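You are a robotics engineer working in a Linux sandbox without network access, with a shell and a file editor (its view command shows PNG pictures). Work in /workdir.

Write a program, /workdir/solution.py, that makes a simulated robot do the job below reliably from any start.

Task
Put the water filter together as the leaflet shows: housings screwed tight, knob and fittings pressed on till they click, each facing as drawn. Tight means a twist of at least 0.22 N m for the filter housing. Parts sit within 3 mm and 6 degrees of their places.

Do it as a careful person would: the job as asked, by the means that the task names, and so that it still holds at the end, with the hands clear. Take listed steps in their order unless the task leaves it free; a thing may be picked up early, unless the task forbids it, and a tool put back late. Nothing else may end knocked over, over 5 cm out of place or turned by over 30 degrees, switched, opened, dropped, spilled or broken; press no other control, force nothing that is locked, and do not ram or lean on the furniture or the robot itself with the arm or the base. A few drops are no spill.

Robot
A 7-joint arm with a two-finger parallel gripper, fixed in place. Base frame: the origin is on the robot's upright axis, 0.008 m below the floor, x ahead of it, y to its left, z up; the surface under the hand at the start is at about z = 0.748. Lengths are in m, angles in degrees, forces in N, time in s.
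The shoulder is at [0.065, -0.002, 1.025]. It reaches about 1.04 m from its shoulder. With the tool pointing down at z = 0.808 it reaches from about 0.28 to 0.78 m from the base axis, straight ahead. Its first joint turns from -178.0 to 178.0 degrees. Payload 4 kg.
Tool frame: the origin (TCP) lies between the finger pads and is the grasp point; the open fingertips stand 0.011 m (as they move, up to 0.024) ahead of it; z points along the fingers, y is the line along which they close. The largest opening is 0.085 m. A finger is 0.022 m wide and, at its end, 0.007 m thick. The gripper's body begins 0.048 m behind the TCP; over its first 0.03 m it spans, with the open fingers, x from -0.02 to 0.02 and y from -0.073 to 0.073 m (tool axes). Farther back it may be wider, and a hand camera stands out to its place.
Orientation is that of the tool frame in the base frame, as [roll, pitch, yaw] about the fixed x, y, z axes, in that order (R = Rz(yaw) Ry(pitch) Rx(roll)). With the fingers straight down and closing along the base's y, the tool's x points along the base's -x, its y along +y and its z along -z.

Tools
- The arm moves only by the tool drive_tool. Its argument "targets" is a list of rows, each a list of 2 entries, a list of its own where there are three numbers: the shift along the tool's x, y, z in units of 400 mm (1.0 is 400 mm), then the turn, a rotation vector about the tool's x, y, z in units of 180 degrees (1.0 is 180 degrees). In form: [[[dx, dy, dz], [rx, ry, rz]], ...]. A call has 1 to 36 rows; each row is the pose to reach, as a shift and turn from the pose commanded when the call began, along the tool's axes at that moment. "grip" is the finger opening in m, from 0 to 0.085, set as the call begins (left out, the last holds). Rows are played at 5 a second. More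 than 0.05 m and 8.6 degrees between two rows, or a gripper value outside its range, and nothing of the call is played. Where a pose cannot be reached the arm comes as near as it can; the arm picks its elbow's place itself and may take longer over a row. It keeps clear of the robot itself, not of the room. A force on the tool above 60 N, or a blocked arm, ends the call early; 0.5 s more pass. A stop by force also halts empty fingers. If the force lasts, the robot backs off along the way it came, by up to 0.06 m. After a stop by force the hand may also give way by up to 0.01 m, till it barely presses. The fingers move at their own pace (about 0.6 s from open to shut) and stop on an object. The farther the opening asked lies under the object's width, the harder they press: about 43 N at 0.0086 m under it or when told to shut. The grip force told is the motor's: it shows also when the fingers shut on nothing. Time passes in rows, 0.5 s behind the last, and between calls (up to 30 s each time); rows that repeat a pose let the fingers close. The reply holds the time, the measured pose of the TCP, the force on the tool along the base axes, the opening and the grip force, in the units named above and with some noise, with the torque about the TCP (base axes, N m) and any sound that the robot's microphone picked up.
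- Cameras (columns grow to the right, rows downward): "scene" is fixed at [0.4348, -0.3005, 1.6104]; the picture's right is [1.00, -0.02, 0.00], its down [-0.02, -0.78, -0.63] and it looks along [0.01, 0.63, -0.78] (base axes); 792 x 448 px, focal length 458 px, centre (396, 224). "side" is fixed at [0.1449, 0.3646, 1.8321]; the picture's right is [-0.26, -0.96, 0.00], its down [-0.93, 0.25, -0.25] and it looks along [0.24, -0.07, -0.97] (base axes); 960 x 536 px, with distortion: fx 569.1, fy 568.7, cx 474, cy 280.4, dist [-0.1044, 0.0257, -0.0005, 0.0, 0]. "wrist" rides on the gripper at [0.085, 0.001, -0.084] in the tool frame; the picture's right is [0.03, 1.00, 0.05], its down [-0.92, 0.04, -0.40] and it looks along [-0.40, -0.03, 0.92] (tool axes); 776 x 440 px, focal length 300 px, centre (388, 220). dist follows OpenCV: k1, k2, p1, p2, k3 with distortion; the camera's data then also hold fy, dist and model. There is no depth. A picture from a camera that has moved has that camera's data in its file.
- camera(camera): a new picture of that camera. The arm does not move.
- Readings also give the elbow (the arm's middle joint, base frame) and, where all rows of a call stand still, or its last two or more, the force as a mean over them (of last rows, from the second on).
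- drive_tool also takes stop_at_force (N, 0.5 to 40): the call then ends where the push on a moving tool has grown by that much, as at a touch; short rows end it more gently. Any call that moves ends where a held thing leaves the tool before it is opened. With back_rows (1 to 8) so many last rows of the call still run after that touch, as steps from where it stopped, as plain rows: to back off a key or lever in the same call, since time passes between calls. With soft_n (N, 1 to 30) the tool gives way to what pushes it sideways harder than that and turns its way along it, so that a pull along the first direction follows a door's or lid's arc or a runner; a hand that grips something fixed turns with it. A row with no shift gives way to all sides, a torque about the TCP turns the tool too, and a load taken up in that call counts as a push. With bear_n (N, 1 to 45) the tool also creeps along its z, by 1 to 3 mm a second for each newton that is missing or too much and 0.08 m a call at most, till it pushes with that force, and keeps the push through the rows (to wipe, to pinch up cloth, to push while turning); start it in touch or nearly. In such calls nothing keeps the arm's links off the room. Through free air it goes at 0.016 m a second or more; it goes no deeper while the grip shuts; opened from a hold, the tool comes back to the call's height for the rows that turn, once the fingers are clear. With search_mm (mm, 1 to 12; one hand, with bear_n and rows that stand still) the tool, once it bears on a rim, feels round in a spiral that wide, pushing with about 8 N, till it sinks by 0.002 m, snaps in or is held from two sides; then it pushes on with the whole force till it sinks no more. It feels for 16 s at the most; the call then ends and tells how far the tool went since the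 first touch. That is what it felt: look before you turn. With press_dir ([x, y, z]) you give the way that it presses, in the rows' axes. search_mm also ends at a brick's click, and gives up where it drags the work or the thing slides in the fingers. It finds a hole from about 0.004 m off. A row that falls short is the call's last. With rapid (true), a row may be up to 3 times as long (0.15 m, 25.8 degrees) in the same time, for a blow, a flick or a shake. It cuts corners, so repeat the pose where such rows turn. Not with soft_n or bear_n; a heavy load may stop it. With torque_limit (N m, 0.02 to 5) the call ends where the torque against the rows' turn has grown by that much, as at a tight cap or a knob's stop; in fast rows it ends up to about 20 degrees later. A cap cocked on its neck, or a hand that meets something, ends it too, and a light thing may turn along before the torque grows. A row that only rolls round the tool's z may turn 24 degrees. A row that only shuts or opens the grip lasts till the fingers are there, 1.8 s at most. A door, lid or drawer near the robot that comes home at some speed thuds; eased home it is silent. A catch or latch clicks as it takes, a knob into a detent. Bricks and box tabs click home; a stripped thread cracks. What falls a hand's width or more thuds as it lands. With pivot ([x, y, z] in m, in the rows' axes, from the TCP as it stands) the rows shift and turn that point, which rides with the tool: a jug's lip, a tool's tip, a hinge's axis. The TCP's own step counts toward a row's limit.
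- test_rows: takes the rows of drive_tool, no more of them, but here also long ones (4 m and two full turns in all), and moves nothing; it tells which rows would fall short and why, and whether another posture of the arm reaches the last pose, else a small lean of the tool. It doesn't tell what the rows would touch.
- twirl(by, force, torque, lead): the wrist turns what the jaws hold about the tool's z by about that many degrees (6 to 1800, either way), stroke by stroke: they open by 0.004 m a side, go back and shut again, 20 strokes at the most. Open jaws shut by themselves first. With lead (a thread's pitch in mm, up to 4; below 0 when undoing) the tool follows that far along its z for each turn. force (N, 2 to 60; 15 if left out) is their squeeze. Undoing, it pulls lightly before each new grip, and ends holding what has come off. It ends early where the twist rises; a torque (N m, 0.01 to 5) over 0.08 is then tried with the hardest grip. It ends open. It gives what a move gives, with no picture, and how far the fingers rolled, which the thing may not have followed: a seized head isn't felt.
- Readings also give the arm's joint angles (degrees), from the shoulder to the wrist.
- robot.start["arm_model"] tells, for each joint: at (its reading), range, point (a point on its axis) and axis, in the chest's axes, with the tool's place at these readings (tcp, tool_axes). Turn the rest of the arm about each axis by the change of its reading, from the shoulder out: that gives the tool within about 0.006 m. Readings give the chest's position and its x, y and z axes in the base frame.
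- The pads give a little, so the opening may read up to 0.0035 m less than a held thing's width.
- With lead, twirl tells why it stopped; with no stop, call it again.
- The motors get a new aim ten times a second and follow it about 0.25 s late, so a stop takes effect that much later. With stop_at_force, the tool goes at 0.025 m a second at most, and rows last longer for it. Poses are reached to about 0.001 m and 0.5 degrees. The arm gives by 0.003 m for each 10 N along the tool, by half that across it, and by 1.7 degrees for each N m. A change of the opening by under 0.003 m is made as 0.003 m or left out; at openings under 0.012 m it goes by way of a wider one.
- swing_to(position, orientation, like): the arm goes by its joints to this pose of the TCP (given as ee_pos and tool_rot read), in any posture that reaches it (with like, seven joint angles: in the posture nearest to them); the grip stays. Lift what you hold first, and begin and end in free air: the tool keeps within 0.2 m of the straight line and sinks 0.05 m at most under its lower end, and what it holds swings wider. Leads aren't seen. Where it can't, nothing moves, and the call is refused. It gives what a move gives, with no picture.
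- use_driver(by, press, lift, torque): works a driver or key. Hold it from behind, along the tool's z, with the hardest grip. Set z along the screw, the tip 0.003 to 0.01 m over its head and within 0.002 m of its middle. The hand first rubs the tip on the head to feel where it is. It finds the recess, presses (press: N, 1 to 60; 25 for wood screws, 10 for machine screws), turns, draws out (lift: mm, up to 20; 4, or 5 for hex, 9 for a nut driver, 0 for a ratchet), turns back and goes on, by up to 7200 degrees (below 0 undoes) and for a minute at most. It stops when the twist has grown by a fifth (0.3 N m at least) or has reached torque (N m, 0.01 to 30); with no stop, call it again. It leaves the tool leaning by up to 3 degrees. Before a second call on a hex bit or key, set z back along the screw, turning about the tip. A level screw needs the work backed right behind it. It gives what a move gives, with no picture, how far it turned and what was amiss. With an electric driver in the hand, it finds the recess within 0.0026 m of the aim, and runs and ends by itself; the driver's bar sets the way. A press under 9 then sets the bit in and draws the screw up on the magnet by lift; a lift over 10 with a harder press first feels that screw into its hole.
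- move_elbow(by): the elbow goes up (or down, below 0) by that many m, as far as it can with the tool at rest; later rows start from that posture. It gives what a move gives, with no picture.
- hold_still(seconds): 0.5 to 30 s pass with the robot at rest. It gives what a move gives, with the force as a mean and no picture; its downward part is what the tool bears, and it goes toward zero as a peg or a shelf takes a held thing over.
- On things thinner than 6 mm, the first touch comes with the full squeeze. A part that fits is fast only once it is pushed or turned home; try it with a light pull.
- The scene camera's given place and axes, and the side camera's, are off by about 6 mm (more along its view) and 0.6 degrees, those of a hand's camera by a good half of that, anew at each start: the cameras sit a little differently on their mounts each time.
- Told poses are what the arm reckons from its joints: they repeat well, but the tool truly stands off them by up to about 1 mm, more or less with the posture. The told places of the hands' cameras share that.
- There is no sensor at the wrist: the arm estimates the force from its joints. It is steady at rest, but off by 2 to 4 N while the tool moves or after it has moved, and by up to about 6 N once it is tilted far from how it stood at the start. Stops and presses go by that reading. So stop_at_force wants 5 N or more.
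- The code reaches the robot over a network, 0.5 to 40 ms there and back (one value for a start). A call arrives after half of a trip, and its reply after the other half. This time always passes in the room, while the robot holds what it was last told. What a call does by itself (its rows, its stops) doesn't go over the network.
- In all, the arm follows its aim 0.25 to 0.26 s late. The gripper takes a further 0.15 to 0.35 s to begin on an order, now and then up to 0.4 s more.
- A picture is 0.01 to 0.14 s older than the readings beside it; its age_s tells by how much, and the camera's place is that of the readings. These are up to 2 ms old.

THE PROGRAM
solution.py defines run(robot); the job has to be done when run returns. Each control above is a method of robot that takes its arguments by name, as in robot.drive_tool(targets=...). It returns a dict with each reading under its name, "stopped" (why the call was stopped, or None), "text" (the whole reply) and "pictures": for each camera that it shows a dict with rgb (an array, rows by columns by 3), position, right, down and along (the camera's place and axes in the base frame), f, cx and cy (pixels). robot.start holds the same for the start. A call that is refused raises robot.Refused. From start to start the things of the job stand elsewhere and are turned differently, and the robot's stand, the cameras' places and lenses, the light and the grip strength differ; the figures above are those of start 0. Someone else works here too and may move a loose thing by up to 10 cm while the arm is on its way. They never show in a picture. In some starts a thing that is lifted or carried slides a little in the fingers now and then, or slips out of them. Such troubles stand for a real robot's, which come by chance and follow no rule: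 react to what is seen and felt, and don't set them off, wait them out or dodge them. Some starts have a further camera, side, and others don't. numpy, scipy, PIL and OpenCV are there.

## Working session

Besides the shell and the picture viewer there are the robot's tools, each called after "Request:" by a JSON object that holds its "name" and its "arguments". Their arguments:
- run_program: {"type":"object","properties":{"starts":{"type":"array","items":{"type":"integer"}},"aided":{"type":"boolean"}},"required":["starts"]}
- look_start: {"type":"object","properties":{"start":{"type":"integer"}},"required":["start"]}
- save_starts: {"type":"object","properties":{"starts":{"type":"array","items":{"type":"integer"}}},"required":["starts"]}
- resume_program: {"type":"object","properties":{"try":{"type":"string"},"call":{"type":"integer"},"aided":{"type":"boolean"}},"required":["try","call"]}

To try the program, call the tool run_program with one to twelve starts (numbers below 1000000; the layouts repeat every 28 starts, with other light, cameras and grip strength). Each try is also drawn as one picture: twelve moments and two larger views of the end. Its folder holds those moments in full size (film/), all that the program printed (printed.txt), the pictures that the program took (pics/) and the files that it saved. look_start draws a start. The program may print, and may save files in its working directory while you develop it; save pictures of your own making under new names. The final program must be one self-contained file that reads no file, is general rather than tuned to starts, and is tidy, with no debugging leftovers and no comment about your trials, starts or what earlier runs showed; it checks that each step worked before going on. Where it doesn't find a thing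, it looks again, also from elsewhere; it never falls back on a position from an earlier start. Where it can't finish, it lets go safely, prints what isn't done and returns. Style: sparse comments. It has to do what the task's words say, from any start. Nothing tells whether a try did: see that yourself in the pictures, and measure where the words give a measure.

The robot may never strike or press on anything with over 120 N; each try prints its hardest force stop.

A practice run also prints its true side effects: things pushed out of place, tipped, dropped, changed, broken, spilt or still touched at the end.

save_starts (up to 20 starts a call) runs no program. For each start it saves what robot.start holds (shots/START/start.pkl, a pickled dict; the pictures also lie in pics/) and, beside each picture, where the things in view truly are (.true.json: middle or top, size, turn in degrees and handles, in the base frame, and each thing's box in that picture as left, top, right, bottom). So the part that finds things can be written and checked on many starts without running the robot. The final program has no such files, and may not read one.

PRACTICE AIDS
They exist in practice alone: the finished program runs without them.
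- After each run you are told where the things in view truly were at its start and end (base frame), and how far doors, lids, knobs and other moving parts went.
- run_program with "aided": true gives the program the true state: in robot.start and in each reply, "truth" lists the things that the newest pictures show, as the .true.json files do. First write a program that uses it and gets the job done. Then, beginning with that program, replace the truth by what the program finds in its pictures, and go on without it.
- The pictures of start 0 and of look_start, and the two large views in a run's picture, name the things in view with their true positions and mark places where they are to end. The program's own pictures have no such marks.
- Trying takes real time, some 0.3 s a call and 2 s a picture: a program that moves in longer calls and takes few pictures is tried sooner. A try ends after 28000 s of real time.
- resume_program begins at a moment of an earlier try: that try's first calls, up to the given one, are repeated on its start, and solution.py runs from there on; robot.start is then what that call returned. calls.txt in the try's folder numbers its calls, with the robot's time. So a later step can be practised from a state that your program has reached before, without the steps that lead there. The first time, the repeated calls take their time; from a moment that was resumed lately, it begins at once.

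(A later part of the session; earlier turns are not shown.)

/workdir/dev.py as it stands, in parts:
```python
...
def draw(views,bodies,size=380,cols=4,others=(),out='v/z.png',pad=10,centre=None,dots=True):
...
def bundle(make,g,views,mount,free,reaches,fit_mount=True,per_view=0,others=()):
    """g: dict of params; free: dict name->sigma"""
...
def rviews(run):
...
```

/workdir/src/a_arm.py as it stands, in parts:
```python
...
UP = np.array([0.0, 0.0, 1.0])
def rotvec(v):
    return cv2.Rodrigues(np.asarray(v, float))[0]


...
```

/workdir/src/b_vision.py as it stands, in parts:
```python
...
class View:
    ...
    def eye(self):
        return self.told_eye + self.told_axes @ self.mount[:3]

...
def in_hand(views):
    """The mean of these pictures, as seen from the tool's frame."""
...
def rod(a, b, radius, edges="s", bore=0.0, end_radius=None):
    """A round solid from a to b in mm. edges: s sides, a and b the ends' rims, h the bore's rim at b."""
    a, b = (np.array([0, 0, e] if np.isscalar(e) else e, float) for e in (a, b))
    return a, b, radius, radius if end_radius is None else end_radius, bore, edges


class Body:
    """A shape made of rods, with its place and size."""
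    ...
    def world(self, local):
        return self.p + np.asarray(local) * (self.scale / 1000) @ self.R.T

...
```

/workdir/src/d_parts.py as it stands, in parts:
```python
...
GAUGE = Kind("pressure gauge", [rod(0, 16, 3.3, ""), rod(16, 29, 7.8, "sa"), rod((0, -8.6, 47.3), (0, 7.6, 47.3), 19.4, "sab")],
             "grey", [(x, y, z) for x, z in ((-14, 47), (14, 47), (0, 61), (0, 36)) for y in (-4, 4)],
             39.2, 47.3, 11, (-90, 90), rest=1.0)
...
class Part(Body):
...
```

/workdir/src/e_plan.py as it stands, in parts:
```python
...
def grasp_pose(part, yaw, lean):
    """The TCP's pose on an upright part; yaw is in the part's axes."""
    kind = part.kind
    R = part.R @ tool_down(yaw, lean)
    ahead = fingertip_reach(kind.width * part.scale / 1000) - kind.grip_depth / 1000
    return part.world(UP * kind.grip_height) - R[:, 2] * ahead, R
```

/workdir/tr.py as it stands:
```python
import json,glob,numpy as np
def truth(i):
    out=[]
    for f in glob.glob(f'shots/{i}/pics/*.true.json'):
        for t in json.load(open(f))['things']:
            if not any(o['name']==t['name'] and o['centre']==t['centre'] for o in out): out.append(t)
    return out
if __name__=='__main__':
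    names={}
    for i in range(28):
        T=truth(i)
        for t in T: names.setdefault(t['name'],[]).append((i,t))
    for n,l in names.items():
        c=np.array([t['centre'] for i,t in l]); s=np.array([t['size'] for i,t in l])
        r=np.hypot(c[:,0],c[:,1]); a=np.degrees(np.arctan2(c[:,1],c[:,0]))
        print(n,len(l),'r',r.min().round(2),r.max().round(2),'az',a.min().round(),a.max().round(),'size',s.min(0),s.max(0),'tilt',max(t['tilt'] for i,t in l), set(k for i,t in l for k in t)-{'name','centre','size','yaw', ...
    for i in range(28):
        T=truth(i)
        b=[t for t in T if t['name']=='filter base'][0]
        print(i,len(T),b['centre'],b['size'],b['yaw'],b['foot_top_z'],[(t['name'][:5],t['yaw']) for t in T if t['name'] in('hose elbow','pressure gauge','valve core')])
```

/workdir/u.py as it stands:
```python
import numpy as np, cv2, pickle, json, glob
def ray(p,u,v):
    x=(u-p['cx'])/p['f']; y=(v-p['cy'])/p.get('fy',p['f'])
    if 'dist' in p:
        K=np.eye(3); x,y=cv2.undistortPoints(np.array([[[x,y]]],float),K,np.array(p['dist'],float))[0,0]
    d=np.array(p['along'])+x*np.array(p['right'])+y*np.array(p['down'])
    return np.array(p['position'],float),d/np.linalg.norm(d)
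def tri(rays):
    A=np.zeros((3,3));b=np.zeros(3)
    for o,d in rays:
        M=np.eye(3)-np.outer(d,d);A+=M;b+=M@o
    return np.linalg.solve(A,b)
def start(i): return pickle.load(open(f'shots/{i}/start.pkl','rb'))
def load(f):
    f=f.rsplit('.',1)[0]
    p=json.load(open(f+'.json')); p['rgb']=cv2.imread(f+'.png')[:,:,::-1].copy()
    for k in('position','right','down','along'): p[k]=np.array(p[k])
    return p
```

```bash
cd /workdir && cat dev.py && cat e3.py && cat m.py && cut -c1-220 runs/007_start0/log.txt | grep -n -i -E "knob|elbow|gauge|housing" | head -40; ls runs/007_start0/pics | wc -l
```

```text
import glob,json,pickle,time,sys
for _f in sorted(glob.glob('/workdir/src/[a-w]_*.py')): exec(compile(open(_f).read(),_f,'exec'))
import u
np.set_printoptions(suppress=True,linewidth=170)
def wviews(run,mount=None,width=0.085):
    fs=sorted(glob.glob(f'/workdir/runs/{run}*/pics/*wrist.png')); out=[]
    st=int(fs[0].split('start')[1].split('/')[0]); s=u.start(st)
    v0=View(s['pictures']['wrist']); R0=Rotation.from_euler('xyz',s['tool_rot'],degrees=True).as_matrix()
    for f in fs:
        v=View(u.load(f),mount); R=v.told_axes@v0.told_axes.T@R0
        v.hand=(v.told_eye-R@R0.T@(v0.told_eye-s['ee_pos']),R,width); out.append(v)
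    return out
def draw(views,bodies,size=380,cols=4,others=(),out='v/z.png',pad=10,centre=None,dots=True):
    ims=[]
    for k,v in enumerate(views):
        bs=bodies[k] if isinstance(bodies[0],list) else bodies
        px=np.vstack([v.project(b.world(b.outline(v,others)[0])) for b in bs]); ok=sample(v.clear,px)>0.99
        q=px[(px[:,0]>0)&(px[:,0]<v.rgb.shape[1])&(px[:,1]>0)&(px[:,1]<v.rgb.shape[0])]
        if len(q)==0: q=px
        lo,hi=q.min(0)-pad,q.max(0)+pad; s=size/(hi-lo).max(); c=(lo+hi)/2
        M=np.array([[-s,0,size/2+s*c[0]],[0,-s,size/2+s*c[1]]])
        im=cv2.warpAffine((255*(v.rgb[:,:,::-1]/255)**0.8).astype(np.uint8),M,(size,size),flags=cv2.INTER_CUBIC)
        if dots:
            for p,o in zip(px@M[:,:2].T+M[:,2],ok):
                if abs(p).max()<2000: cv2.circle(im,tuple((p*16).astype(int).tolist()),12,(0,255,0) if o else (255,0,255),-1,cv2.LINE_AA,4)
        cv2.putText(im,str(getattr(v,'tag',k)),(3,14),0,0.45,(0,255,255),1); ims.append(im)
    cols=min(cols,len(ims))
    while len(ims)%cols: ims.append(ims[0]*0)
    cv2.imwrite(out,np.vstack([np.hstack(ims[k:k+cols]) for k in range(0,len(ims),cols)]))
def attach(shape,pts):
    idx=np.full(len(pts),-1); T=np.zeros(len(pts)); H=np.zeros(len(pts),bool); N=np.zeros((len(pts),3))
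    for k,(a,b,ra,rb,bore,e) in enumerate(shape):
        if not e: continue
        t=(pts-a)@(b-a)/((b-a)@(b-a)); d=pts-a-t[:,None]*(b-a); off=np.linalg.norm(d,axis=1)
        for h,r in ((0,ra+(rb-ra)*t),(1,bore)):
            m=(abs(off-r)<1e-4)&(t>-1e-6)&(t<1+1e-6)&(idx<0)
            idx[m]=k;T[m]=t[m];H[m]=h;N[m]=d[m]/(off[m,None]+1e-9)
    assert (idx>=0).all()
    def f(shape):
        A=np.array([r[0] for r in shape])[idx];B=np.array([r[1] for r in shape])[idx];R=np.array([r[2:5] for r in shape])[idx]
        return A+(B-A)*T[:,None]+N*np.where(H,R[:,2],R[:,0]+(R[:,1]-R[:,0])*T)[:,None]
    return f
def bundle(make,g,views,mount,free,reaches,fit_mount=True,per_view=0,others=()):
    """g: dict of params; free: dict name->sigma"""
    names=list(free); sig=np.array([free[n] for n in names]); g0=dict(g); m0=mount.copy()
    ms=np.array([.004]*3+[.007]*3)*(1 if fit_mount else 1e-6); eyes=[v.told_eye.copy() for v in views]
    x=np.zeros(len(names)+6+(3*len(views) if per_view else 0))
    def setup(y):
        for n,s,k in zip(names,sig,y): g[n]=g0[n]+s*k
        mount[:]=m0+y[len(names):len(names)+6]*ms
        if per_view:
            for v,e,d in zip(views,eyes,y[len(names)+6:].reshape(-1,3)): v.told_eye=e+d*per_view
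        return make(g)
    for reach in reaches:
        b=setup(x); M=[match_edges(v,b,reach,others) for v in views]; w=np.concatenate([m[3] for m in M]); F=[attach(b.shape,m[0]) for m in M]
        def res(y):
            b=setup(y); e=np.concatenate([edge_errors(v,b,(f(b.shape),)+m[1:]) for v,m,f in zip(views,M,F)]); s=.25*reach
            return np.r_[np.sign(e)*s*np.sqrt(np.log1p((e/s)**2))*w,y]
        x=least_squares(res,x,method='lm',xtol=1e-4,ftol=1e-4).x
    b=setup(x)
    print('med',[np.median(np.abs(edge_errors(v,b,(f(b.shape),)+m[1:]))).round(2).item() for v,m,f in zip(views,M,F)])
    if per_view: print('shift',(x[len(names)+6:].reshape(-1,3)*per_view*1000).round(2).tolist())
    print({n:round(float(g[n]),2) for n in names},'mount',(mount[:3]*1000).round(2),np.degrees(mount[3:]).round(2))
    return b
def log(*a): pass
def rviews(run):
    d=sorted(glob.glob(f'/workdir/runs/{run}'))[0]; H=[]
    with open(d+'/hands.pkl','rb') as f:
        while 1:
            try: H.append(pickle.load(f))
            except EOFError: break
    fs=sorted(glob.glob(d+'/pics/*wrist.png'),key=lambda f:int(f.split('/')[-1].split('_')[0]))[-len(H):]; mount=H[-1][1].copy()
    class Lazy(list):
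        def __getitem__(s,k):
            if isinstance(k,slice): return [s[i] for i in range(*k.indices(len(H)+1)) if i]
            v=View(u.load(fs[k-1]),mount,H[k-1][0]); v.tag=k; return v
        def __len__(s): return len(H)+1
    return Lazy(),Body(PORT_SHAPES+SOCKET_SHAPES,*H[-1][2]),mount
TN={'white cartridge':'white se','black cartridge':'black ca','orange cartridge':'orange c'}
def terr(part,T):
    n=TN.get(part.kind.name,part.kind.name[:8]); c=[t for t in T if t['name'][:8]==n]
    if not c: return '(%.3f,%.3f,%d)'%(*part.p[:2],bearing(part.R[:,0]))
    p=part.world([-12.5,0,0]) if part.kind is ELBOW else part.p
    t=min(c,key=lambda t:np.linalg.norm((p-t['centre'])[:2]))
    return '%d'%(np.linalg.norm((p-t['centre'])[:2])*1000)+('/%d'%wrap(bearing(part.R[:,0])-t['yaw']) if part.kind.grip_yaws else '')
def tru(c,name,at):
    l=[t for t in c.arm.reply.get('truth',[]) if t['name'][:5]==name[:5] and t['name'][-4:]==name[-4:]]
    if l:
        t=min(l,key=lambda t:np.linalg.norm(np.array(t['centre'][:2])-at[:2])); log('  truth',t['name'],c.base.local(np.array(t['centre'])).round(1),t['yaw'],t['tilt'],t['size'],((np.array(t['foot_top_z'])-c.table)*1000).round(1))
def brief(a,tag):
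    r=a.reply; skip = ('t:', 'ee_pos', 'tool_rot', 'force:', 'torque:', 'grip_width', 'finger_force', 'joint angles', 'elbow', 'chest', 'joints allow', 'mean force')
    log('   ',tag,'e',((a.p-a.aim_p)*1000).round(1).tolist(),'F',r['force'],'Tz',r['torque'][2],'w',r['grip_width'],r['finger_force'],*[l for l in r['text'].split('\n') if not l.startswith(skip)])
def rel(a,b,R):
    return (((a.p-b.p)@R)*1000).round(1).tolist(),(Rotation.from_matrix(a.R@b.R.T).as_rotvec(degrees=True)@R).round(1).tolist()
def run(robot):
    c=Cell(robot); c.find_base(); a=c.arm; B=c.base; s=B.scale
    a.line(a.aim_p+UP*0.08)
    def job(kind,xy,yaw,gy,lean,seat,zs,py=None):
        log(kind.name)
        part=Part(kind,[*xy,B.world([0,0,BOARD_TOP+kind.rest])[2]],rot_z(yaw)@rotvec([np.radians(4*(kind is SPOUT)),0,0]),s)
        vs=[c.look_at(part.world(UP*20),80,0,0.22)]
        p,R=grasp_pose(part,gy,lean); hi=p.copy(); hi[2]=c.table+0.23
        a.travel(hi,R,grip=min(.085,kind.width/1000+.02)); a.line(p+UP*0.05,dwell=1); vs.append(c.look())
        t=.02 if kind in(SPOUT,CORE,ELBOW) else .001
        f,q=fit_edges(lambda x:part.at(part.p+x[:3],rotvec(x[3:])@part.R),[.003,.003,.001,t,t,.05 if kind.grip_yaws else 1e-5],vs,(6,4,2.5,1.5)); log('  fit',rel(f,part,np.eye(3)),round(q,2)); part=f
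        p,R=grasp_pose(part,gy,lean); a.line(p+UP*.04,R); a.line(p,stop_at_force=8); a.grip(0); brief(a,'grip')
        held=part.at((part.p-a.aim_p)@R,R.T@part.R)
        a.line(p+UP*.025,step=.008); brief(a,'lift'); hi=p+UP*(0.19 if xy[1]<.3 else .15); hi[2]=min(hi[2],c.table+.31 if kind is not SPOUT else c.table+.2); a.line(hi,dwell=1)
        if kind is SPOUT: a.line(a.aim_p+[-.06,.12,0.0]); a.line(a.aim_p+[-.03,.03,0.1]); hi=a.aim_p
        def tool(z):
            Rp=B.R if py is None else B.R@rot_z(py-gy)
            Rt=Rp@held.R.T; return B.world(seat+UP*z)-Rt@held.p,Rt
        p,R=tool(zs[0]+8); a.travel(np.r_[p[:2],hi[2]],R); a.line(p,dwell=1); v=c.look()
        f,q=fit_edges(lambda x:held.at(rotvec(x[3:])@held.p+x[:3],rotvec(x[3:])@held.R),[.001,.001,.0005,.005,.02,.02 if kind.grip_yaws else 1e-5],[hv(v)],(5,3,1.5)); log('  inhand',rel(f,held,np.eye(3)),round(q,2),a.q[[2,6]]); held=f
        b,q=fit_edges(lambda x:B.at(B.p+[x[0],x[1],0],rot_z(x[2])@B.R),[.003,.003,1],[v],(4,2.5,1.5),[held.at(a.p+a.R@held.p,a.R@held.R)]); log('  base',rel(b,B,np.eye(3)),round(q,2)); B.p,B.R=b.p,b.R
        a.line(*tool(zs[0]+3))
        for z in zs:
            ok=a.line(*tool(z),step=.002,dwell=2); brief(a,z)
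            if not ok or a.force[2]>45: break
        if kind is HOUSING:
            for k in range(3):
                a.note(robot.twirl(by=360,force=30,torque=0.35,lead=2.0)); say(a,'twirl'); a.aim_p,a.aim_R=a.p,a.R; c.look(); a.line(a.aim_p); brief(a,'after'); tru(c,kind.name,a.p); tru(c,'filter base',a.p)
        else: a.line(np.r_[a.aim_p[:2],a.p[2]],step=.003); brief(a,'relax'); c.look()
        a.grip(kind.width/1000+.014); a.line(a.aim_p+UP*.06,dwell=1); c.look(); a.line(np.r_[a.aim_p[:2],c.table+.25]); tru(c,kind.name,a.p)
    S=SOCKETS[0]
    job(RING,(.401,.6135),60,0,-10,S,[45,42,40,38,34,31],90)
    job(TUBE,(.3025,.577),60,0,0,S,[43,40,36,30,28,26],90)
    job(CARTRIDGES[0],(.129,.658),60,0,-15,S,[143,139,130,45,38,29,26],90)
    job(HOUSING,(.507,.107),-25,0,0,S,[44,42,40,38,36],90)
    job(CORE,(.668,.120),60,0,0,PORTS[2],[45,41,36,32,29,26,23,20,17],-90)
    job(KNOB,(.746,.139),30,0,0,PORTS[2],[68,64,60,57,54,51,48,45],-90)
    job(ELBOW,(.699,.221),-55,180,15,PORTS[0],[45,41,36,32,29,26,23,20,17])
    job(GAUGE,(.6095,.1946),-36,-90,0,PORTS[1],[45,41,36,32,29,26,23,20,17])
    job(SPOUT,(.7323,.0684),-55.5,90,0,PORTS[3],[45,41,36,32,29,26,23,20,17])
def hv(v):
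    h=in_hand([v]); h.clear=v.clear; return h
import sys,cv2,glob,numpy as np
# m.py dir scale cols x0 y0 x1 y1 idx...   (pictures turned upright)
d=sys.argv[1]; s=float(sys.argv[2]); cols=int(sys.argv[3]); x0,y0,x1,y1=map(int,sys.argv[4:8])
fs=sorted(glob.glob(f'runs/{d}*/pics/*wrist.png'))
ims=[]
for i in sys.argv[8:]:
    im=cv2.imread(fs[int(i)])[y0:y1,x0:x1][::-1,::-1]
    im=cv2.resize(im,None,fx=s,fy=s,interpolation=cv2.INTER_CUBIC if s>=1 else cv2.INTER_AREA); cv2.putText(im,i,(5,20),0,0.6,(0,255,255),1); ims.append(im)
while len(ims)%cols: ims.append(ims[0]*0)
cv2.imwrite('v/z.png',np.vstack([np.hstack(ims[k:k+cols]) for k in range(0,len(ims),cols)]))
45:filter housing
58:  truth filter housing [-82.   29.3  96.2] 3.0 0 [0.055, 0.055, 0.117] [ 36.9 153.9]
62:  truth filter housing [-82.   30.3  93.2] 4.0 0 [0.055, 0.055, 0.117] [ 33.9 150.9]
66:  truth filter housing [-82.   30.3  90.2] 52.0 0 [0.055, 0.055, 0.117] [ 31.9 148.9]
68:  truth filter housing [-82.   30.3  90.2] 52.0 0 [0.055, 0.055, 0.117] [ 31.9 148.9]
86:knob
101:hose elbow
117:  truth hose elbow [-122.6  -38.8   53.1] -91.0 0 [0.044, 0.019, 0.045] [30.9 74.9]
118:pressure gauge
134:  truth pressure gauge [-63.3 -35.   44.1] -133.0 76 [0.039, 0.019, 0.066] [15.9 71.9]
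112
```

```bash
cd /workdir && sed -n 45,150p runs/007_start0/log.txt | cut -c1-150; grep -n camera runs/007_start0/calls.txt | cut -c1-40 | tr '\n' ';' | cut -c1-1500
```

```text
filter housing
  fit ([-0.4, -0.1, 0.1], [-0.0, -0.0, 0.0]) 0.88
    grip e [-0.1, -0.1, -0.0] F [0.4, -1.1, -1.3] Tz -0.04 w 0.0533 42.8
    lift e [-0.2, 0.2, 0.1] F [0.0, -0.2, -3.5] Tz -0.25 w 0.0533 42.3
  inhand ([-0.1, -0.2, -0.7], [0.1, 0.6, 0.0]) 0.67 [ -7.9 -46.3]
  base ([-0.0, 0.2, 0.0], [0.0, 0.0, -0.1]) 0.75
    44 e [0.6, -0.2, 3.7] F [-0.1, -2.4, 6.9] Tz 0.04 w 0.0533 42.9
    42 e [0.7, -0.6, 5.3] F [0.2, -1.5, 9.1] Tz 0.05 w 0.0533 42.6
    40 e [0.7, -0.8, 6.9] F [0.5, -2.2, 10.5] Tz 0.06 w 0.0533 43.2
    38 e [0.7, -0.7, 8.5] F [0.3, -2.3, 13.6] Tz 0.05 w 0.0533 43.2
    36 e [1.1, -0.6, 10.4] F [0.1, -2.5, 14.8] Tz 0.05 w 0.0533 42.9
twirl t 215.7 p [0.4678, 0.4184, 0.8961] e [-1.   0.5  2.8] [-0.  -0.1 -0. ] F [0.5, -0.5, -0.8] T [0.06, 0.06, 0.0] w 0.0659 0.1 fingers rolled: 360.
    after e [0.0, 0.0, -0.1] F [0.6, -0.6, -0.8] Tz -0.01 w 0.0659 0.1
  truth filter housing [-82.   29.3  96.2] 3.0 0 [0.055, 0.055, 0.117] [ 36.9 153.9]
  truth filter base [-0.2  0.9 22. ] -87.0 0 [0.27, 0.134, 0.045] [-0.1 43.9]
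twirl t 249.5 p [0.4686, 0.4177, 0.8937] e [ 0.8 -0.7 -2.4] [0.2 0.7 0.3] F [1.1, 0.3, -1.4] T [-0.04, 0.18, -0.12] w 0.0659 0.1 fingers rolled: 360.0
    after e [0.0, 0.0, 0.1] F [1.0, 0.3, -1.4] Tz -0.13 w 0.0659 0.0
  truth filter housing [-82.   30.3  93.2] 4.0 0 [0.055, 0.055, 0.117] [ 33.9 150.9]
  truth filter base [-0.1  1.9 22. ] -87.0 0 [0.27, 0.134, 0.045] [-0.1 43.9]
twirl t 281.6 p [0.4692, 0.4179, 0.8925] e [ 0.6  0.2 -1.2] [ -1.    0.  -74.4] F [-0.3, -0.9, -2.0] T [0.02, 0.11, -0.22] w 0.0662 0.1 fingers rolled
    after e [-0.1, 0.0, 0.0] F [-0.2, -0.8, -2.0] Tz -0.21 w 0.0662 0.1
  truth filter housing [-82.   30.3  90.2] 52.0 0 [0.055, 0.055, 0.117] [ 31.9 148.9]
  truth filter base [-0.1  1.9 22. ] -87.0 0 [0.27, 0.134, 0.045] [-0.1 43.9]
  truth filter housing [-82.   30.3  90.2] 52.0 0 [0.055, 0.055, 0.117] [ 31.9 148.9]
valve core
  fit ([-0.3, -1.3, -0.5], [-0.2, -0.4, -0.0]) 0.9
    grip e [-0.4, -0.4, 0.5] F [0.6, 0.5, 0.9] Tz 0.06 w 0.0196 43.3
    lift e [-0.4, -0.2, 0.2] F [-1.3, 0.6, -2.4] Tz -0.21 w 0.0196 42.3
  inhand ([0.7, -0.1, 0.2], [0.0, 0.4, 0.0]) 0.84 [-21.9 127.3]
  base ([0.6, -0.7, 0.0], [0.0, 0.0, -0.2]) 0.89
    45 e [0.1, 0.1, -0.1] F [-0.1, -0.1, -2.9] Tz -0.12 w 0.0196 42.6
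    41 e [0.4, 0.2, 0.1] F [-1.0, -0.3, -2.6] Tz -0.03 w 0.0196 43.4
    36 e [0.5, 0.4, -0.2] F [-0.6, -0.3, -1.9] Tz -0.01 w 0.0196 42.8
    32 e [0.5, 0.2, -0.2] F [-1.7, 0.7, -1.5] Tz -0.1 w 0.0196 42.8
    29 e [0.3, 0.1, -0.5] F [-0.9, 0.9, -2.7] Tz -0.12 w 0.0196 43.1
    26 e [0.5, 0.4, 2.2] F [-1.6, -0.1, 1.7] Tz -0.11 w 0.0196 42.9
    23 e [0.5, 0.4, 5.2] F [-2.6, -1.5, 7.8] Tz -0.08 w 0.0196 43.0
    20 e [0.6, 0.4, 8.1] F [-4.0, -2.8, 13.6] Tz -0.07 w 0.0196 43.5
    17 e [0.6, 0.4, 10.9] F [-5.3, -3.9, 19.9] Tz -0.09 w 0.0196 43.2
    relax e [0.5, -0.2, 0.0] F [-0.9, 0.8, -2.3] Tz -0.1 w 0.0196 43.1
  truth valve core [ 41.3 -39.9  49.1] 158.0 0 [0.02, 0.02, 0.039] [28.9 67.9]
knob
  fit ([-0.1, 0.6, 0.3], [-0.0, -0.0, -0.0]) 0.33
    grip e [-0.1, -0.2, -0.1] F [0.7, -0.7, -0.2] Tz -0.09 w 0.0 33.5
    lift e [0.0, -0.3, 0.1] F [0.0, -0.6, -3.3] Tz -0.23 w 0.0 34.7
  inhand ([-0.0, -0.0, -0.0], [0.0, -0.0, -0.0]) 0.0 [-21.5 128.1]
  base ([0.2, 0.1, 0.0], [0.0, 0.0, -0.0]) 0.85
    68 e [-0.3, 0.2, 0.7] F [1.4, 0.5, -1.7] Tz 0.14 w 0.0 34.0
    64 e [-0.4, 0.2, 1.2] F [1.1, 0.2, 0.1] Tz 0.1 w 0.0 33.4
    60 e [-0.2, 0.5, 5.0] F [-0.4, -0.8, 7.0] Tz 0.1 w 0.0 32.8
    57 e [-0.2, 0.5, 8.0] F [-1.9, -2.3, 13.4] Tz 0.09 w 0.0 32.7
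    54 e [-0.1, 0.6, 11.0] F [-3.2, -3.3, 19.5] Tz 0.08 w 0.0 32.7
    51 e [0.0, 0.7, 13.9] F [-4.4, -4.7, 25.4] Tz 0.08 w 0.0 32.8
    48 e [-0.1, 0.7, 16.9] F [-4.1, -5.7, 30.8] Tz 0.09 w 0.0 33.3
    45 e [-0.1, 0.7, 19.8] F [-5.3, -6.8, 36.8] Tz 0.09 w 0.0 33.0
    relax e [-0.8, 0.6, 0.3] F [0.8, -0.6, 1.1] Tz 0.09 w 0.0 34.5
hose elbow
  fit ([0.5, -0.6, -0.3], [-0.3, -0.2, -0.2]) 0.76
    grip e [-0.2, -0.4, -0.2] F [0.7, -1.8, -2.3] Tz -0.13 w 0.0185 42.8
    lift e [0.0, -0.5, 0.3] F [0.1, -1.4, -3.4] Tz -0.17 w 0.0185 42.8
  inhand ([0.2, -0.3, -0.1], [0.0, 0.7, 0.4]) 0.3 [ 4.8 35. ]
  base ([0.4, 0.8, 0.0], [0.0, 0.0, 0.3]) 0.53
    45 e [-0.5, -0.1, -0.9] F [-1.1, -0.2, -0.4] Tz 0.11 w 0.0185 42.7
    41 e [-0.5, 0.2, 0.5] F [1.0, 0.5, 1.9] Tz 0.03 w 0.0185 42.8
    36 e [-0.4, 0.3, 5.4] F [-0.3, -1.3, 9.4] Tz 0.04 w 0.0185 43.0
    32 e [-0.3, 0.2, 9.3] F [-1.6, -3.0, 15.8] Tz 0.04 w 0.0185 42.6
    29 e [-0.3, 0.2, 12.2] F [-2.5, -4.3, 20.6] Tz 0.04 w 0.0185 42.6
    26 e [-0.3, 0.2, 15.2] F [-3.7, -5.6, 25.4] Tz 0.03 w 0.0185 42.7
    23 e [-0.2, 0.1, 18.1] F [-4.6, -6.9, 30.2] Tz 0.03 w 0.0185 42.8
    20 e [-0.1, 0.1, 21.0] F [-5.6, -8.2, 35.0] Tz 0.04 w 0.0185 42.5
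    17 e [-0.2, 1.2, 22.2] F [-5.3, -8.0, 36.4] Tz 0.02 w 0.0185 42.9
    relax e [-0.3, -0.5, 0.2] F [-0.1, 0.0, -2.8] Tz -0.21 w 0.0185 42.9
  truth hose elbow [-122.6  -38.8   53.1] -91.0 0 [0.044, 0.019, 0.045] [30.9 74.9]
pressure gauge
  fit ([-0.1, -0.3, -1.5], [0.0, -0.0, 0.5]) 0.85
    grip e [0.1, -0.3, -0.4] F [0.0, -0.9, -1.0] Tz -0.01 w 0.0389 43.2
    lift e [-0.4, -0.1, 0.3] F [-0.5, -1.2, -2.7] Tz -0.19 w 0.0389 43.0
  inhand ([-2.4, -0.0, -0.3], [-0.0, -1.4, 0.0]) 0.57 [-65.9  94.8]
  base ([-0.3, -0.4, 0.0], [0.0, 0.0, -0.3]) 0.86
    45 e [0.3, -0.0, -0.1] F [0.2, -0.7, -0.4] Tz -0.03 w 0.0385 41.4
    41 e [0.3, 0.1, 2.2] F [0.2, -0.7, 3.7] Tz 0.03 w 0.0385 41.7
    36 e [0.3, 0.1, 7.2] F [-0.8, -2.7, 13.2] Tz 0.03 w 0.0385 41.7
    32 e [0.3, 0.2, 11.2] F [-1.7, -4.5, 20.5] Tz 0.04 w 0.0385 41.3
    29 e [1.4, 0.1, 13.8] F [-1.4, -5.4, 25.0] Tz 0.0 w 0.0385 41.2
    26 e [3.0, -0.1, 16.0] F [0.7, -6.9, 29.0] Tz -0.01 w 0.0385 41.3
    23 e [4.9, -0.5, 17.6] F [3.1, -7.4, 31.4] Tz -0.02 w 0.0381 41.5
    20 e [5.9, -0.5, 18.7] F [3.4, -7.3, 31.5] Tz 0.0 w 0.0381 41.0
    17 e [7.1, -0.5, 19.4] F [5.8, -7.2, 32.6] Tz -0.01 w 0.0381 40.7
    relax e [-0.0, 0.6, -0.3] F [-0.8, -0.5, -3.8] Tz -0.14 w 0.0381 40.4
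  truth pressure gauge [-63.3 -35.   44.1] -133.0 76 [0.039, 0.019, 0.066] [15.9 71.9]
spout
  fit ([-0.1, 0.2, 0.8], [0.6, 0.4, 0.0]) 0.81
    grip e [-0.1, -0.4, -0.4] F [0.0, -1.4, -0.9] Tz 0.04 w 0.0085 43.2
    lift e [-0.3, -0.1, -0.1] F [2.0, -0.2, -2.9] Tz -0.11 w 0.0085 43.3
  inhand ([0.2, -0.3, -0.0], [0.2, -0.1, 0.0]) 0.88 [ 13.6 -23.3]
  base ([-0.5, -0.3, 0.0], [0.0, 0.0, -0.0]) 0.7
    45 e [0.2, 0.3, -0.3] F [-1.3, 0.3, -0.6] Tz 0.2 w 0.0085 42.9
    41 e [-0.0, 0.3, -0.0] F [-0.6, 0.4, -1.3] Tz 0.15 w 0.0085 42.3
    36 e [0.4, 0.1, 0.1] F [-0.7, 0.0, -0.8] Tz 0.08 w 0.0085 42.7
    32 e [0.3, 0.2, 0.1] F [-0.1, -0.4, -1.1] Tz -0.01 w 0.0085 42.8
    29 e [0.3, 0.3, 1.5] F [-0.2, -0.4, 2.0] Tz -0.01 w 0.0085 42.6
    26 e [0.6, 0.4, 4.2] F [-1.2, -1.1, 8.2] Tz -0.02 w 0.0085 42.3
    23 e [1.5, -0.1, 6.3] F [0.1, -2.9, 12.5] Tz 0.03 w 0.0085 42.6 heard: snap
    20 e [1.5, -0.1, 9.4] F [-1.2, -3.0, 18.1] Tz 0.02 w 0.0085 42.4
    17 e [1.5, -0.1, 12.3] F [-2.5, -3.9, 24.1] Tz 0.02 w 0.0085 42.1
    relax e [1.4, -0.1, 0.1] F [3.2, -0.6, -0.5] Tz 0.01 w 0.0085 42.5
2:2 2.2 s camera;4:4 3.6 s camera;6:6 6.6 s camera;9:9 11.1 s camera;12:12 15.8 s camera;14:14 18.4 s camera;18:18 29.4 s camera;22:22 36.8 s camera;30:30 48.2 s camera;39:39 58.7 s camera;42:42 61.6 s camera;46:46 69.8 s camera;50:50 75.9 s camera;58:58 86.9 s camera;67:67 96.2 s camera;70:70 98.6 s camera;74:74 106.4 s camera;78:78 113.3 s camera;87:87 127.1 s camera;98:98 149.6 s camera;101:101 152.1 s camera;104:104 156.2 s camera;107:107 161.1 s camera;116:116 175.4 s camera;124:124 215.7 s camera;127:127 249.5 s camera;130:130 281.7 s camera;134:134 284.3 s camera;138:138 291.6 s camera;142:142 297.0 s camera;150:150 310.4 s camera;162:162 324.7 s camera;165:165 327.2 s camera;169:169 334.0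 s camera;172:172 337.3 s camera;180:180 353.1 s camera;191:191 366.5 s camera;194:194 369.2 s camera;198:198 375.2 s camera;202:202 379.8 s camera;210:210 392.4 s camera;222:222 407.6 s camera;225:225 409.9 s camera;228:228 414.1 s camera;231:231 422.3 s camera;241:241 444.2 s camera;253:253 459.1 s camera;256:256 461.6 s camera;260:260 470.6 s camera;264:264 475.7 s camera;274:274 488.9 s camera;286:286 503.4 s camera;289:289 505.7 s camera;
```

```bash
cd /workdir && python m.py 007 0.5 4 0 0 776 440 29 30 33 34 35 36 39 40 41 42 43 44 45 46 47 48
```

```text
(no output)
```

View /workdir/v/z.png

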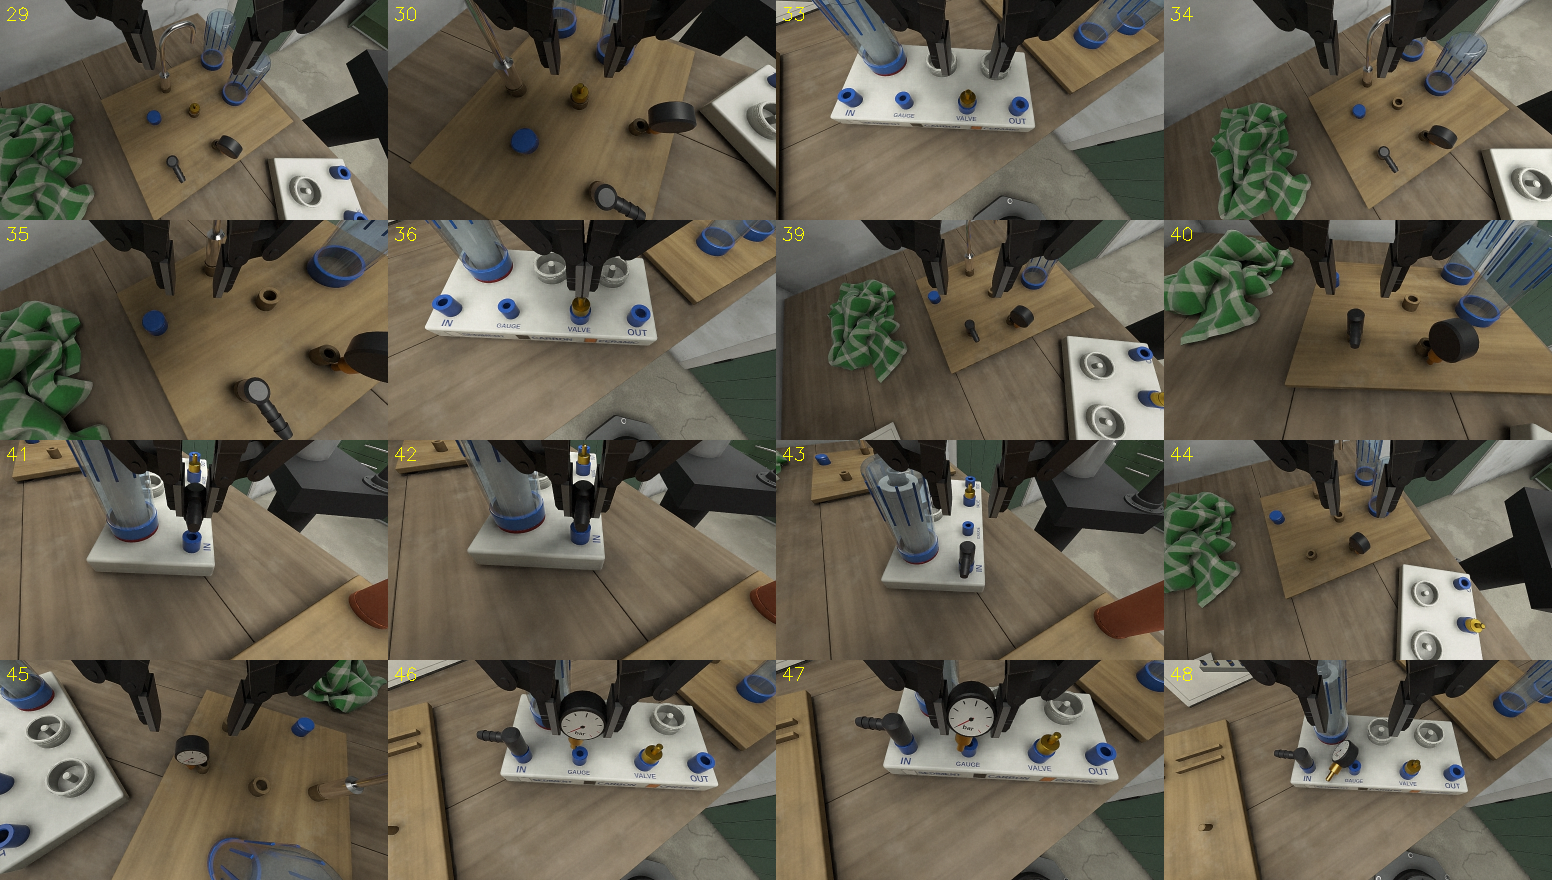

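```bash
cd /workdir && python m.py 007 2 3 270 180 530 440 45 46 47 41 31 51
```

```text
(no output)
```

View /workdir/v/z.png

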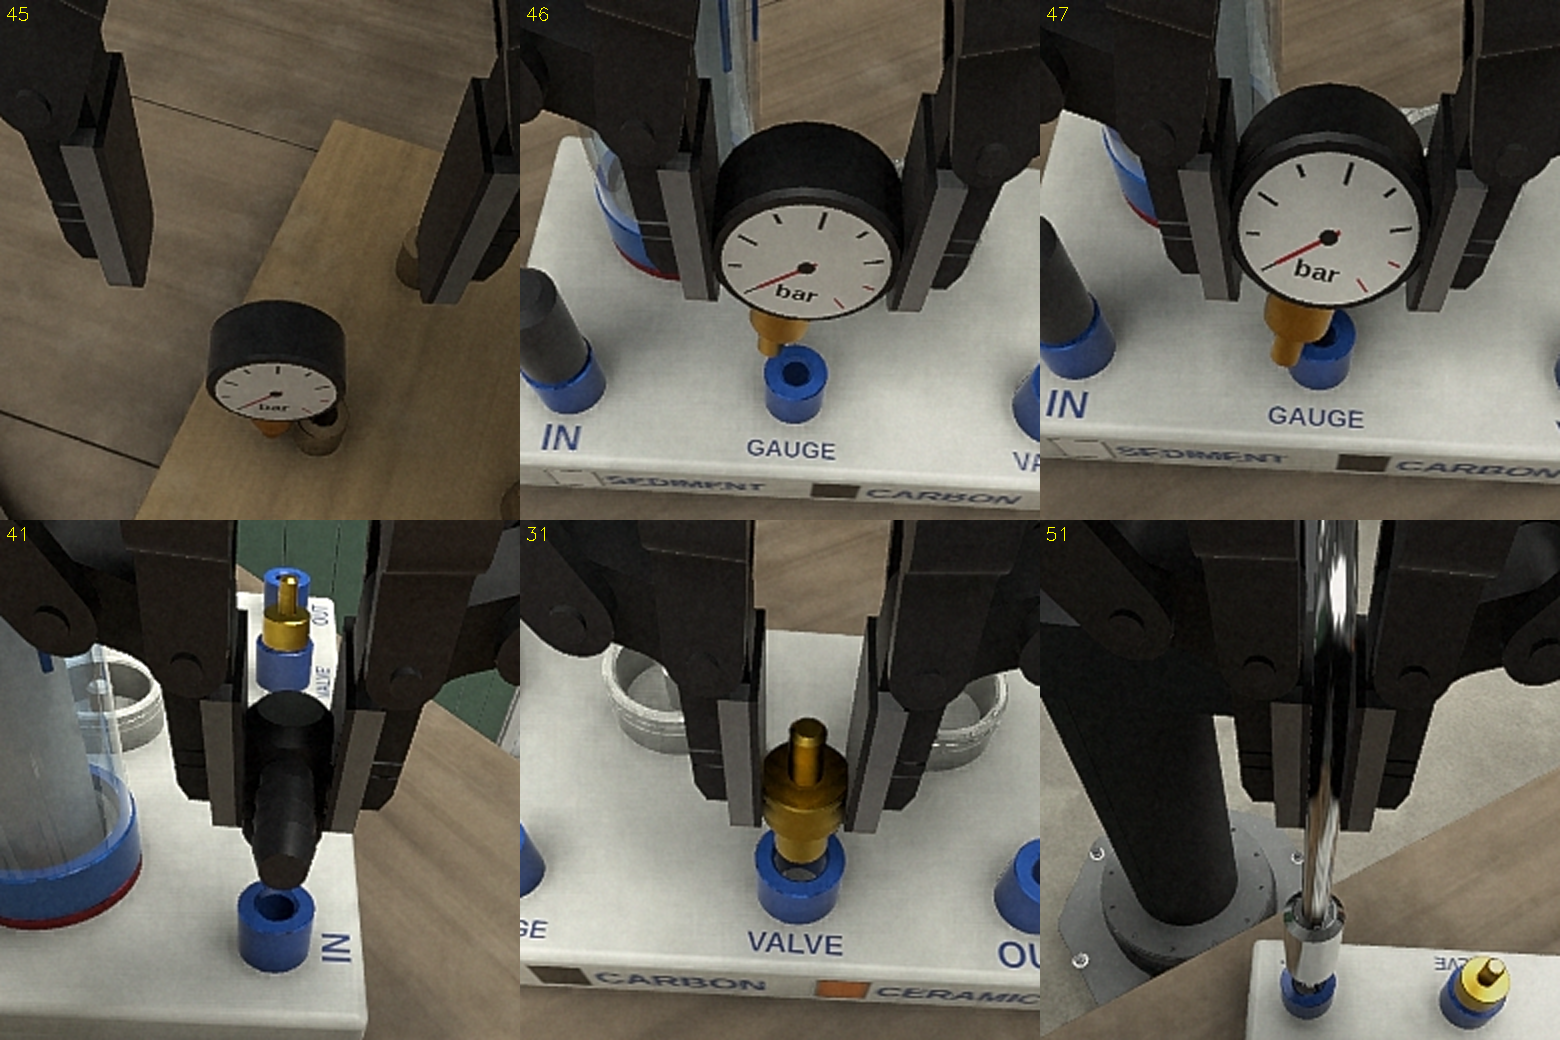

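```bash
cd /workdir && cat > t13.py <<'E'
from dev import *
V,B,m=rviews('007_start0')
s=B.scale; print(s)
def hv(v):
    h=in_hand([v]); h.clear=v.clear; h.mount=m; return h
def shape(g):
    return [rod(0,g['h1'],g['r1'],'sa'),rod(g['h1'],29,g['r2'],'sa'),rod((0,g['yf'],g['zc']),(0,g['yb'],g['zc']),g['R'],'sab'),rod((0,g['yf'],g['zc']),(0,g['yf']-.1,g['zc']),g['rd'],'b')]
out=[];vs=[]
for k,rx,ry in ((46,-8,0),(47,-10,15)):
    v=hv(V[k]); vs.append(v)
    part=Part(GAUGE,[0,0,0],np.eye(3),s); p,R=grasp_pose(part,-90,0)
    def make(g):
        T=rotvec(np.radians([0,g['ry'],0]))@rotvec(np.radians([g['rx'],0,0]))@R.T
        c=(part.world(UP*47.3)-p)@R+np.array([g['x'],g['y'],g['z']])/1000
        return Body(shape(g),c-T@UP*g['zc']*s/1000,T,s)
    g=dict(h1=15,r1=3.3,r2=7.8,yf=-8.6,yb=7.6,zc=47.3,R=19.4,rd=17.6,x=0,y=0,z=0,rx=rx,ry=ry)
    b=bundle(make,g,[v],m,dict(x=3,y=.5,z=2,rx=5,ry=8,rd=1),(10,8,5,3),False)
    b=bundle(make,g,[v],m,dict(x=3,y=.5,z=2,rx=5,ry=8,rd=1,h1=2,r1=.3,r2=.5,yf=1,yb=1,zc=.5,R=.1),(5,3,2,1.5),False)
    out.append([b])
draw(vs,out,520)
E
python t13.py; python - <<'E'
import sys; sys.path.insert(0,'/workdir')
import tr
for t in tr.truth(0): print(t['name'],t['size'],t['centre'])
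E
```

```text
0.996735844150179
med [0.48]
{'x': -7.2, 'y': -0.3, 'z': 8.39, 'rx': -10.92, 'ry': -1.2, 'rd': 18.63} mount [ 2.4   0.46 -3.83] [ 0.47 -0.15 -0.35]
med [0.16]
{'x': -9.23, 'y': -0.43, 'z': 12.32, 'rx': -10.99, 'ry': -0.58, 'rd': 19.16, 'h1': 15.16, 'r1': 3.44, 'r2': 8.16, 'yf': -7.57, 'yb': 7.6, 'zc': 47.4, 'R': 19.31} mount [ 2.4   0.46 -3.83] [ 0.47 -0.15 -0.35]
med [1.29]
{'x': 0.96, 'y': -0.46, 'z': -3.09, 'rx': -2.61, 'ry': 29.41, 'rd': 13.59} mount [ 2.4   0.46 -3.83] [ 0.47 -0.15 -0.35]
med [0.64]
{'x': 0.71, 'y': -0.54, 'z': -3.74, 'rx': -2.34, 'ry': 29.88, 'rd': 13.43, 'h1': 13.54, 'r1': 3.39, 'r2': 7.53, 'yf': -8.48, 'yb': 7.6, 'zc': 47.38, 'R': 19.4} mount [ 2.4   0.46 -3.83] [ 0.47 -0.15 -0.35]
filter base [0.27, 0.134, 0.045] [0.444, 0.335, 0.771]
sealing ring [0.054, 0.054, 0.005] [0.316, 0.759, 0.773]
core tube [0.015, 0.015, 0.114] [0.231, 0.712, 0.82]
white sediment cartridge [0.035, 0.035, 0.103] [0.129, 0.658, 0.815]
sealing ring [0.054, 0.054, 0.005] [0.36, 0.685, 0.773]
core tube [0.015, 0.015, 0.114] [0.257, 0.65, 0.82]
black carbon cartridge [0.035, 0.035, 0.103] [0.182, 0.572, 0.815]
sealing ring [0.054, 0.054, 0.005] [0.401, 0.614, 0.773]
core tube [0.015, 0.015, 0.114] [0.303, 0.577, 0.82]
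orange ceramic cartridge [0.035, 0.035, 0.103] [0.216, 0.494, 0.815]
valve core [0.02, 0.02, 0.039] [0.668, 0.12, 0.785]
filter housing [0.055, 0.055, 0.117] [0.507, 0.107, 0.822]
filter housing [0.055, 0.055, 0.117] [0.582, 0.071, 0.822]
filter housing [0.055, 0.055, 0.117] [0.631, -0.019, 0.822]
hose elbow [0.044, 0.019, 0.045] [0.692, 0.232, 0.788]
pressure gauge [0.039, 0.019, 0.066] [0.61, 0.195, 0.797]
```

View /workdir/v/z.png

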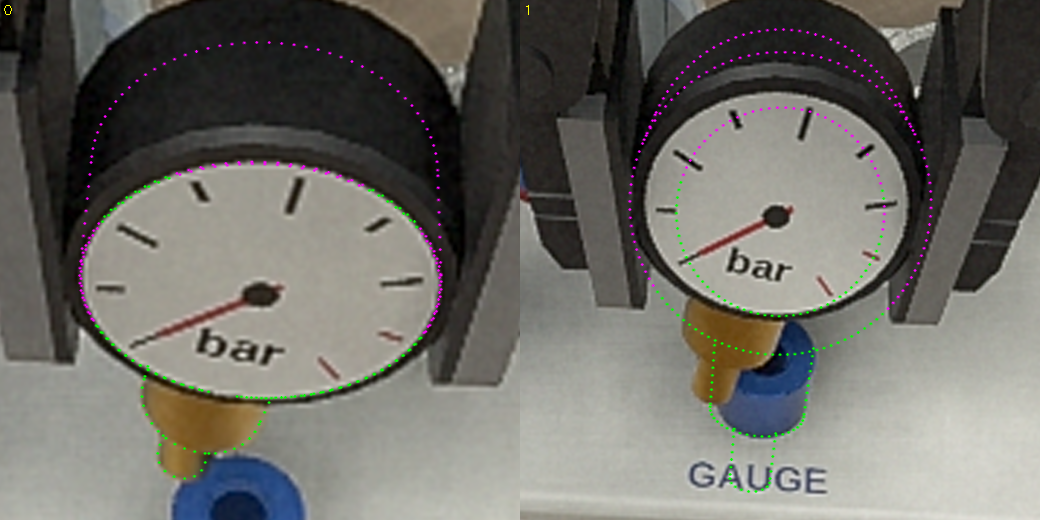

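```bash
cd /workdir && cat > t13.py <<'E'
from dev import *
V,B,m=rviews('007_start0')
s=B.scale
def shape(g):
    return [rod(0,g['h1'],g['r1'],'sa'),rod(g['h1'],29,g['r2'],'sa'),rod((0,g['yf'],g['zc']),(0,g['yb'],g['zc']),g['R'],'sab'),rod((0,g['yf'],g['zc']),(0,g['yd'],g['zc']),g['rd'],'b')]
out=[];vs=[]
for k,rx,ry,z in ((46,-10,0,0),(47,-13,28,-3)):
    v=in_hand([V[k]]); vs.append(v)
    part=Part(GAUGE,[0,0,0],np.eye(3),s); p,R=grasp_pose(part,-90,0)
    def make(g):
        T=rotvec(np.radians([0,g['ry'],0]))@rotvec(np.radians([g['rx'],0,0]))@R.T
        c=(part.world(UP*47.3)-p)@R+np.array([g['x'],g['y'],g['z']])/1000
        return Body(shape(g),c-T@UP*g['zc']*s/1000,T,s)
    g=dict(h1=15,r1=3.2,r2=7.7,yf=-8.6,yd=-8.8,yb=8,zc=46.5,R=19.4,rd=17.4,x=0,y=0,z=z,rx=rx,ry=ry)
    b=bundle(make,g,[v],m,dict(x=1,y=.5,z=1,rx=5,ry=8,rd=.5),(5,4,3),False)
    b=bundle(make,g,[v],m,dict(x=1,y=.5,z=1,rx=5,ry=8,rd=1,h1=1,r1=.3,r2=.5,yd=.5,yb=1,zc=.5,R=.1),(3,2,1.5),False)
    out.append([b])
draw(vs,out,520)
E
python t13.py
```

```text
med [0.54]
{'x': -0.34, 'y': -0.0, 'z': -0.43, 'rx': -9.69, 'ry': -1.33, 'rd': 16.99} mount [ 2.4   0.46 -3.83] [ 0.47 -0.15 -0.35]
med [0.31]
{'x': -1.14, 'y': -0.04, 'z': 0.61, 'rx': -9.65, 'ry': -1.15, 'rd': 17.18, 'h1': 14.77, 'r1': 3.43, 'r2': 7.73, 'yd': -8.93, 'yb': 8.86, 'zc': 46.63, 'R': 19.29} mount [ 2.4   0.46 -3.83] [ 0.47 -0.15 -0.35]
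med [0.4]
{'x': 0.55, 'y': 0.06, 'z': -7.67, 'rx': -9.22, 'ry': 12.44, 'rd': 16.41} mount [ 2.4   0.46 -3.83] [ 0.47 -0.15 -0.35]
med [0.12]
{'x': -0.92, 'y': 0.04, 'z': -7.25, 'rx': -10.82, 'ry': 10.63, 'rd': 16.67, 'h1': 14.89, 'r1': 3.35, 'r2': 7.86, 'yd': -9.82, 'yb': 7.04, 'zc': 46.28, 'R': 19.34} mount [ 2.4   0.46 -3.83] [ 0.47 -0.15 -0.35]
```

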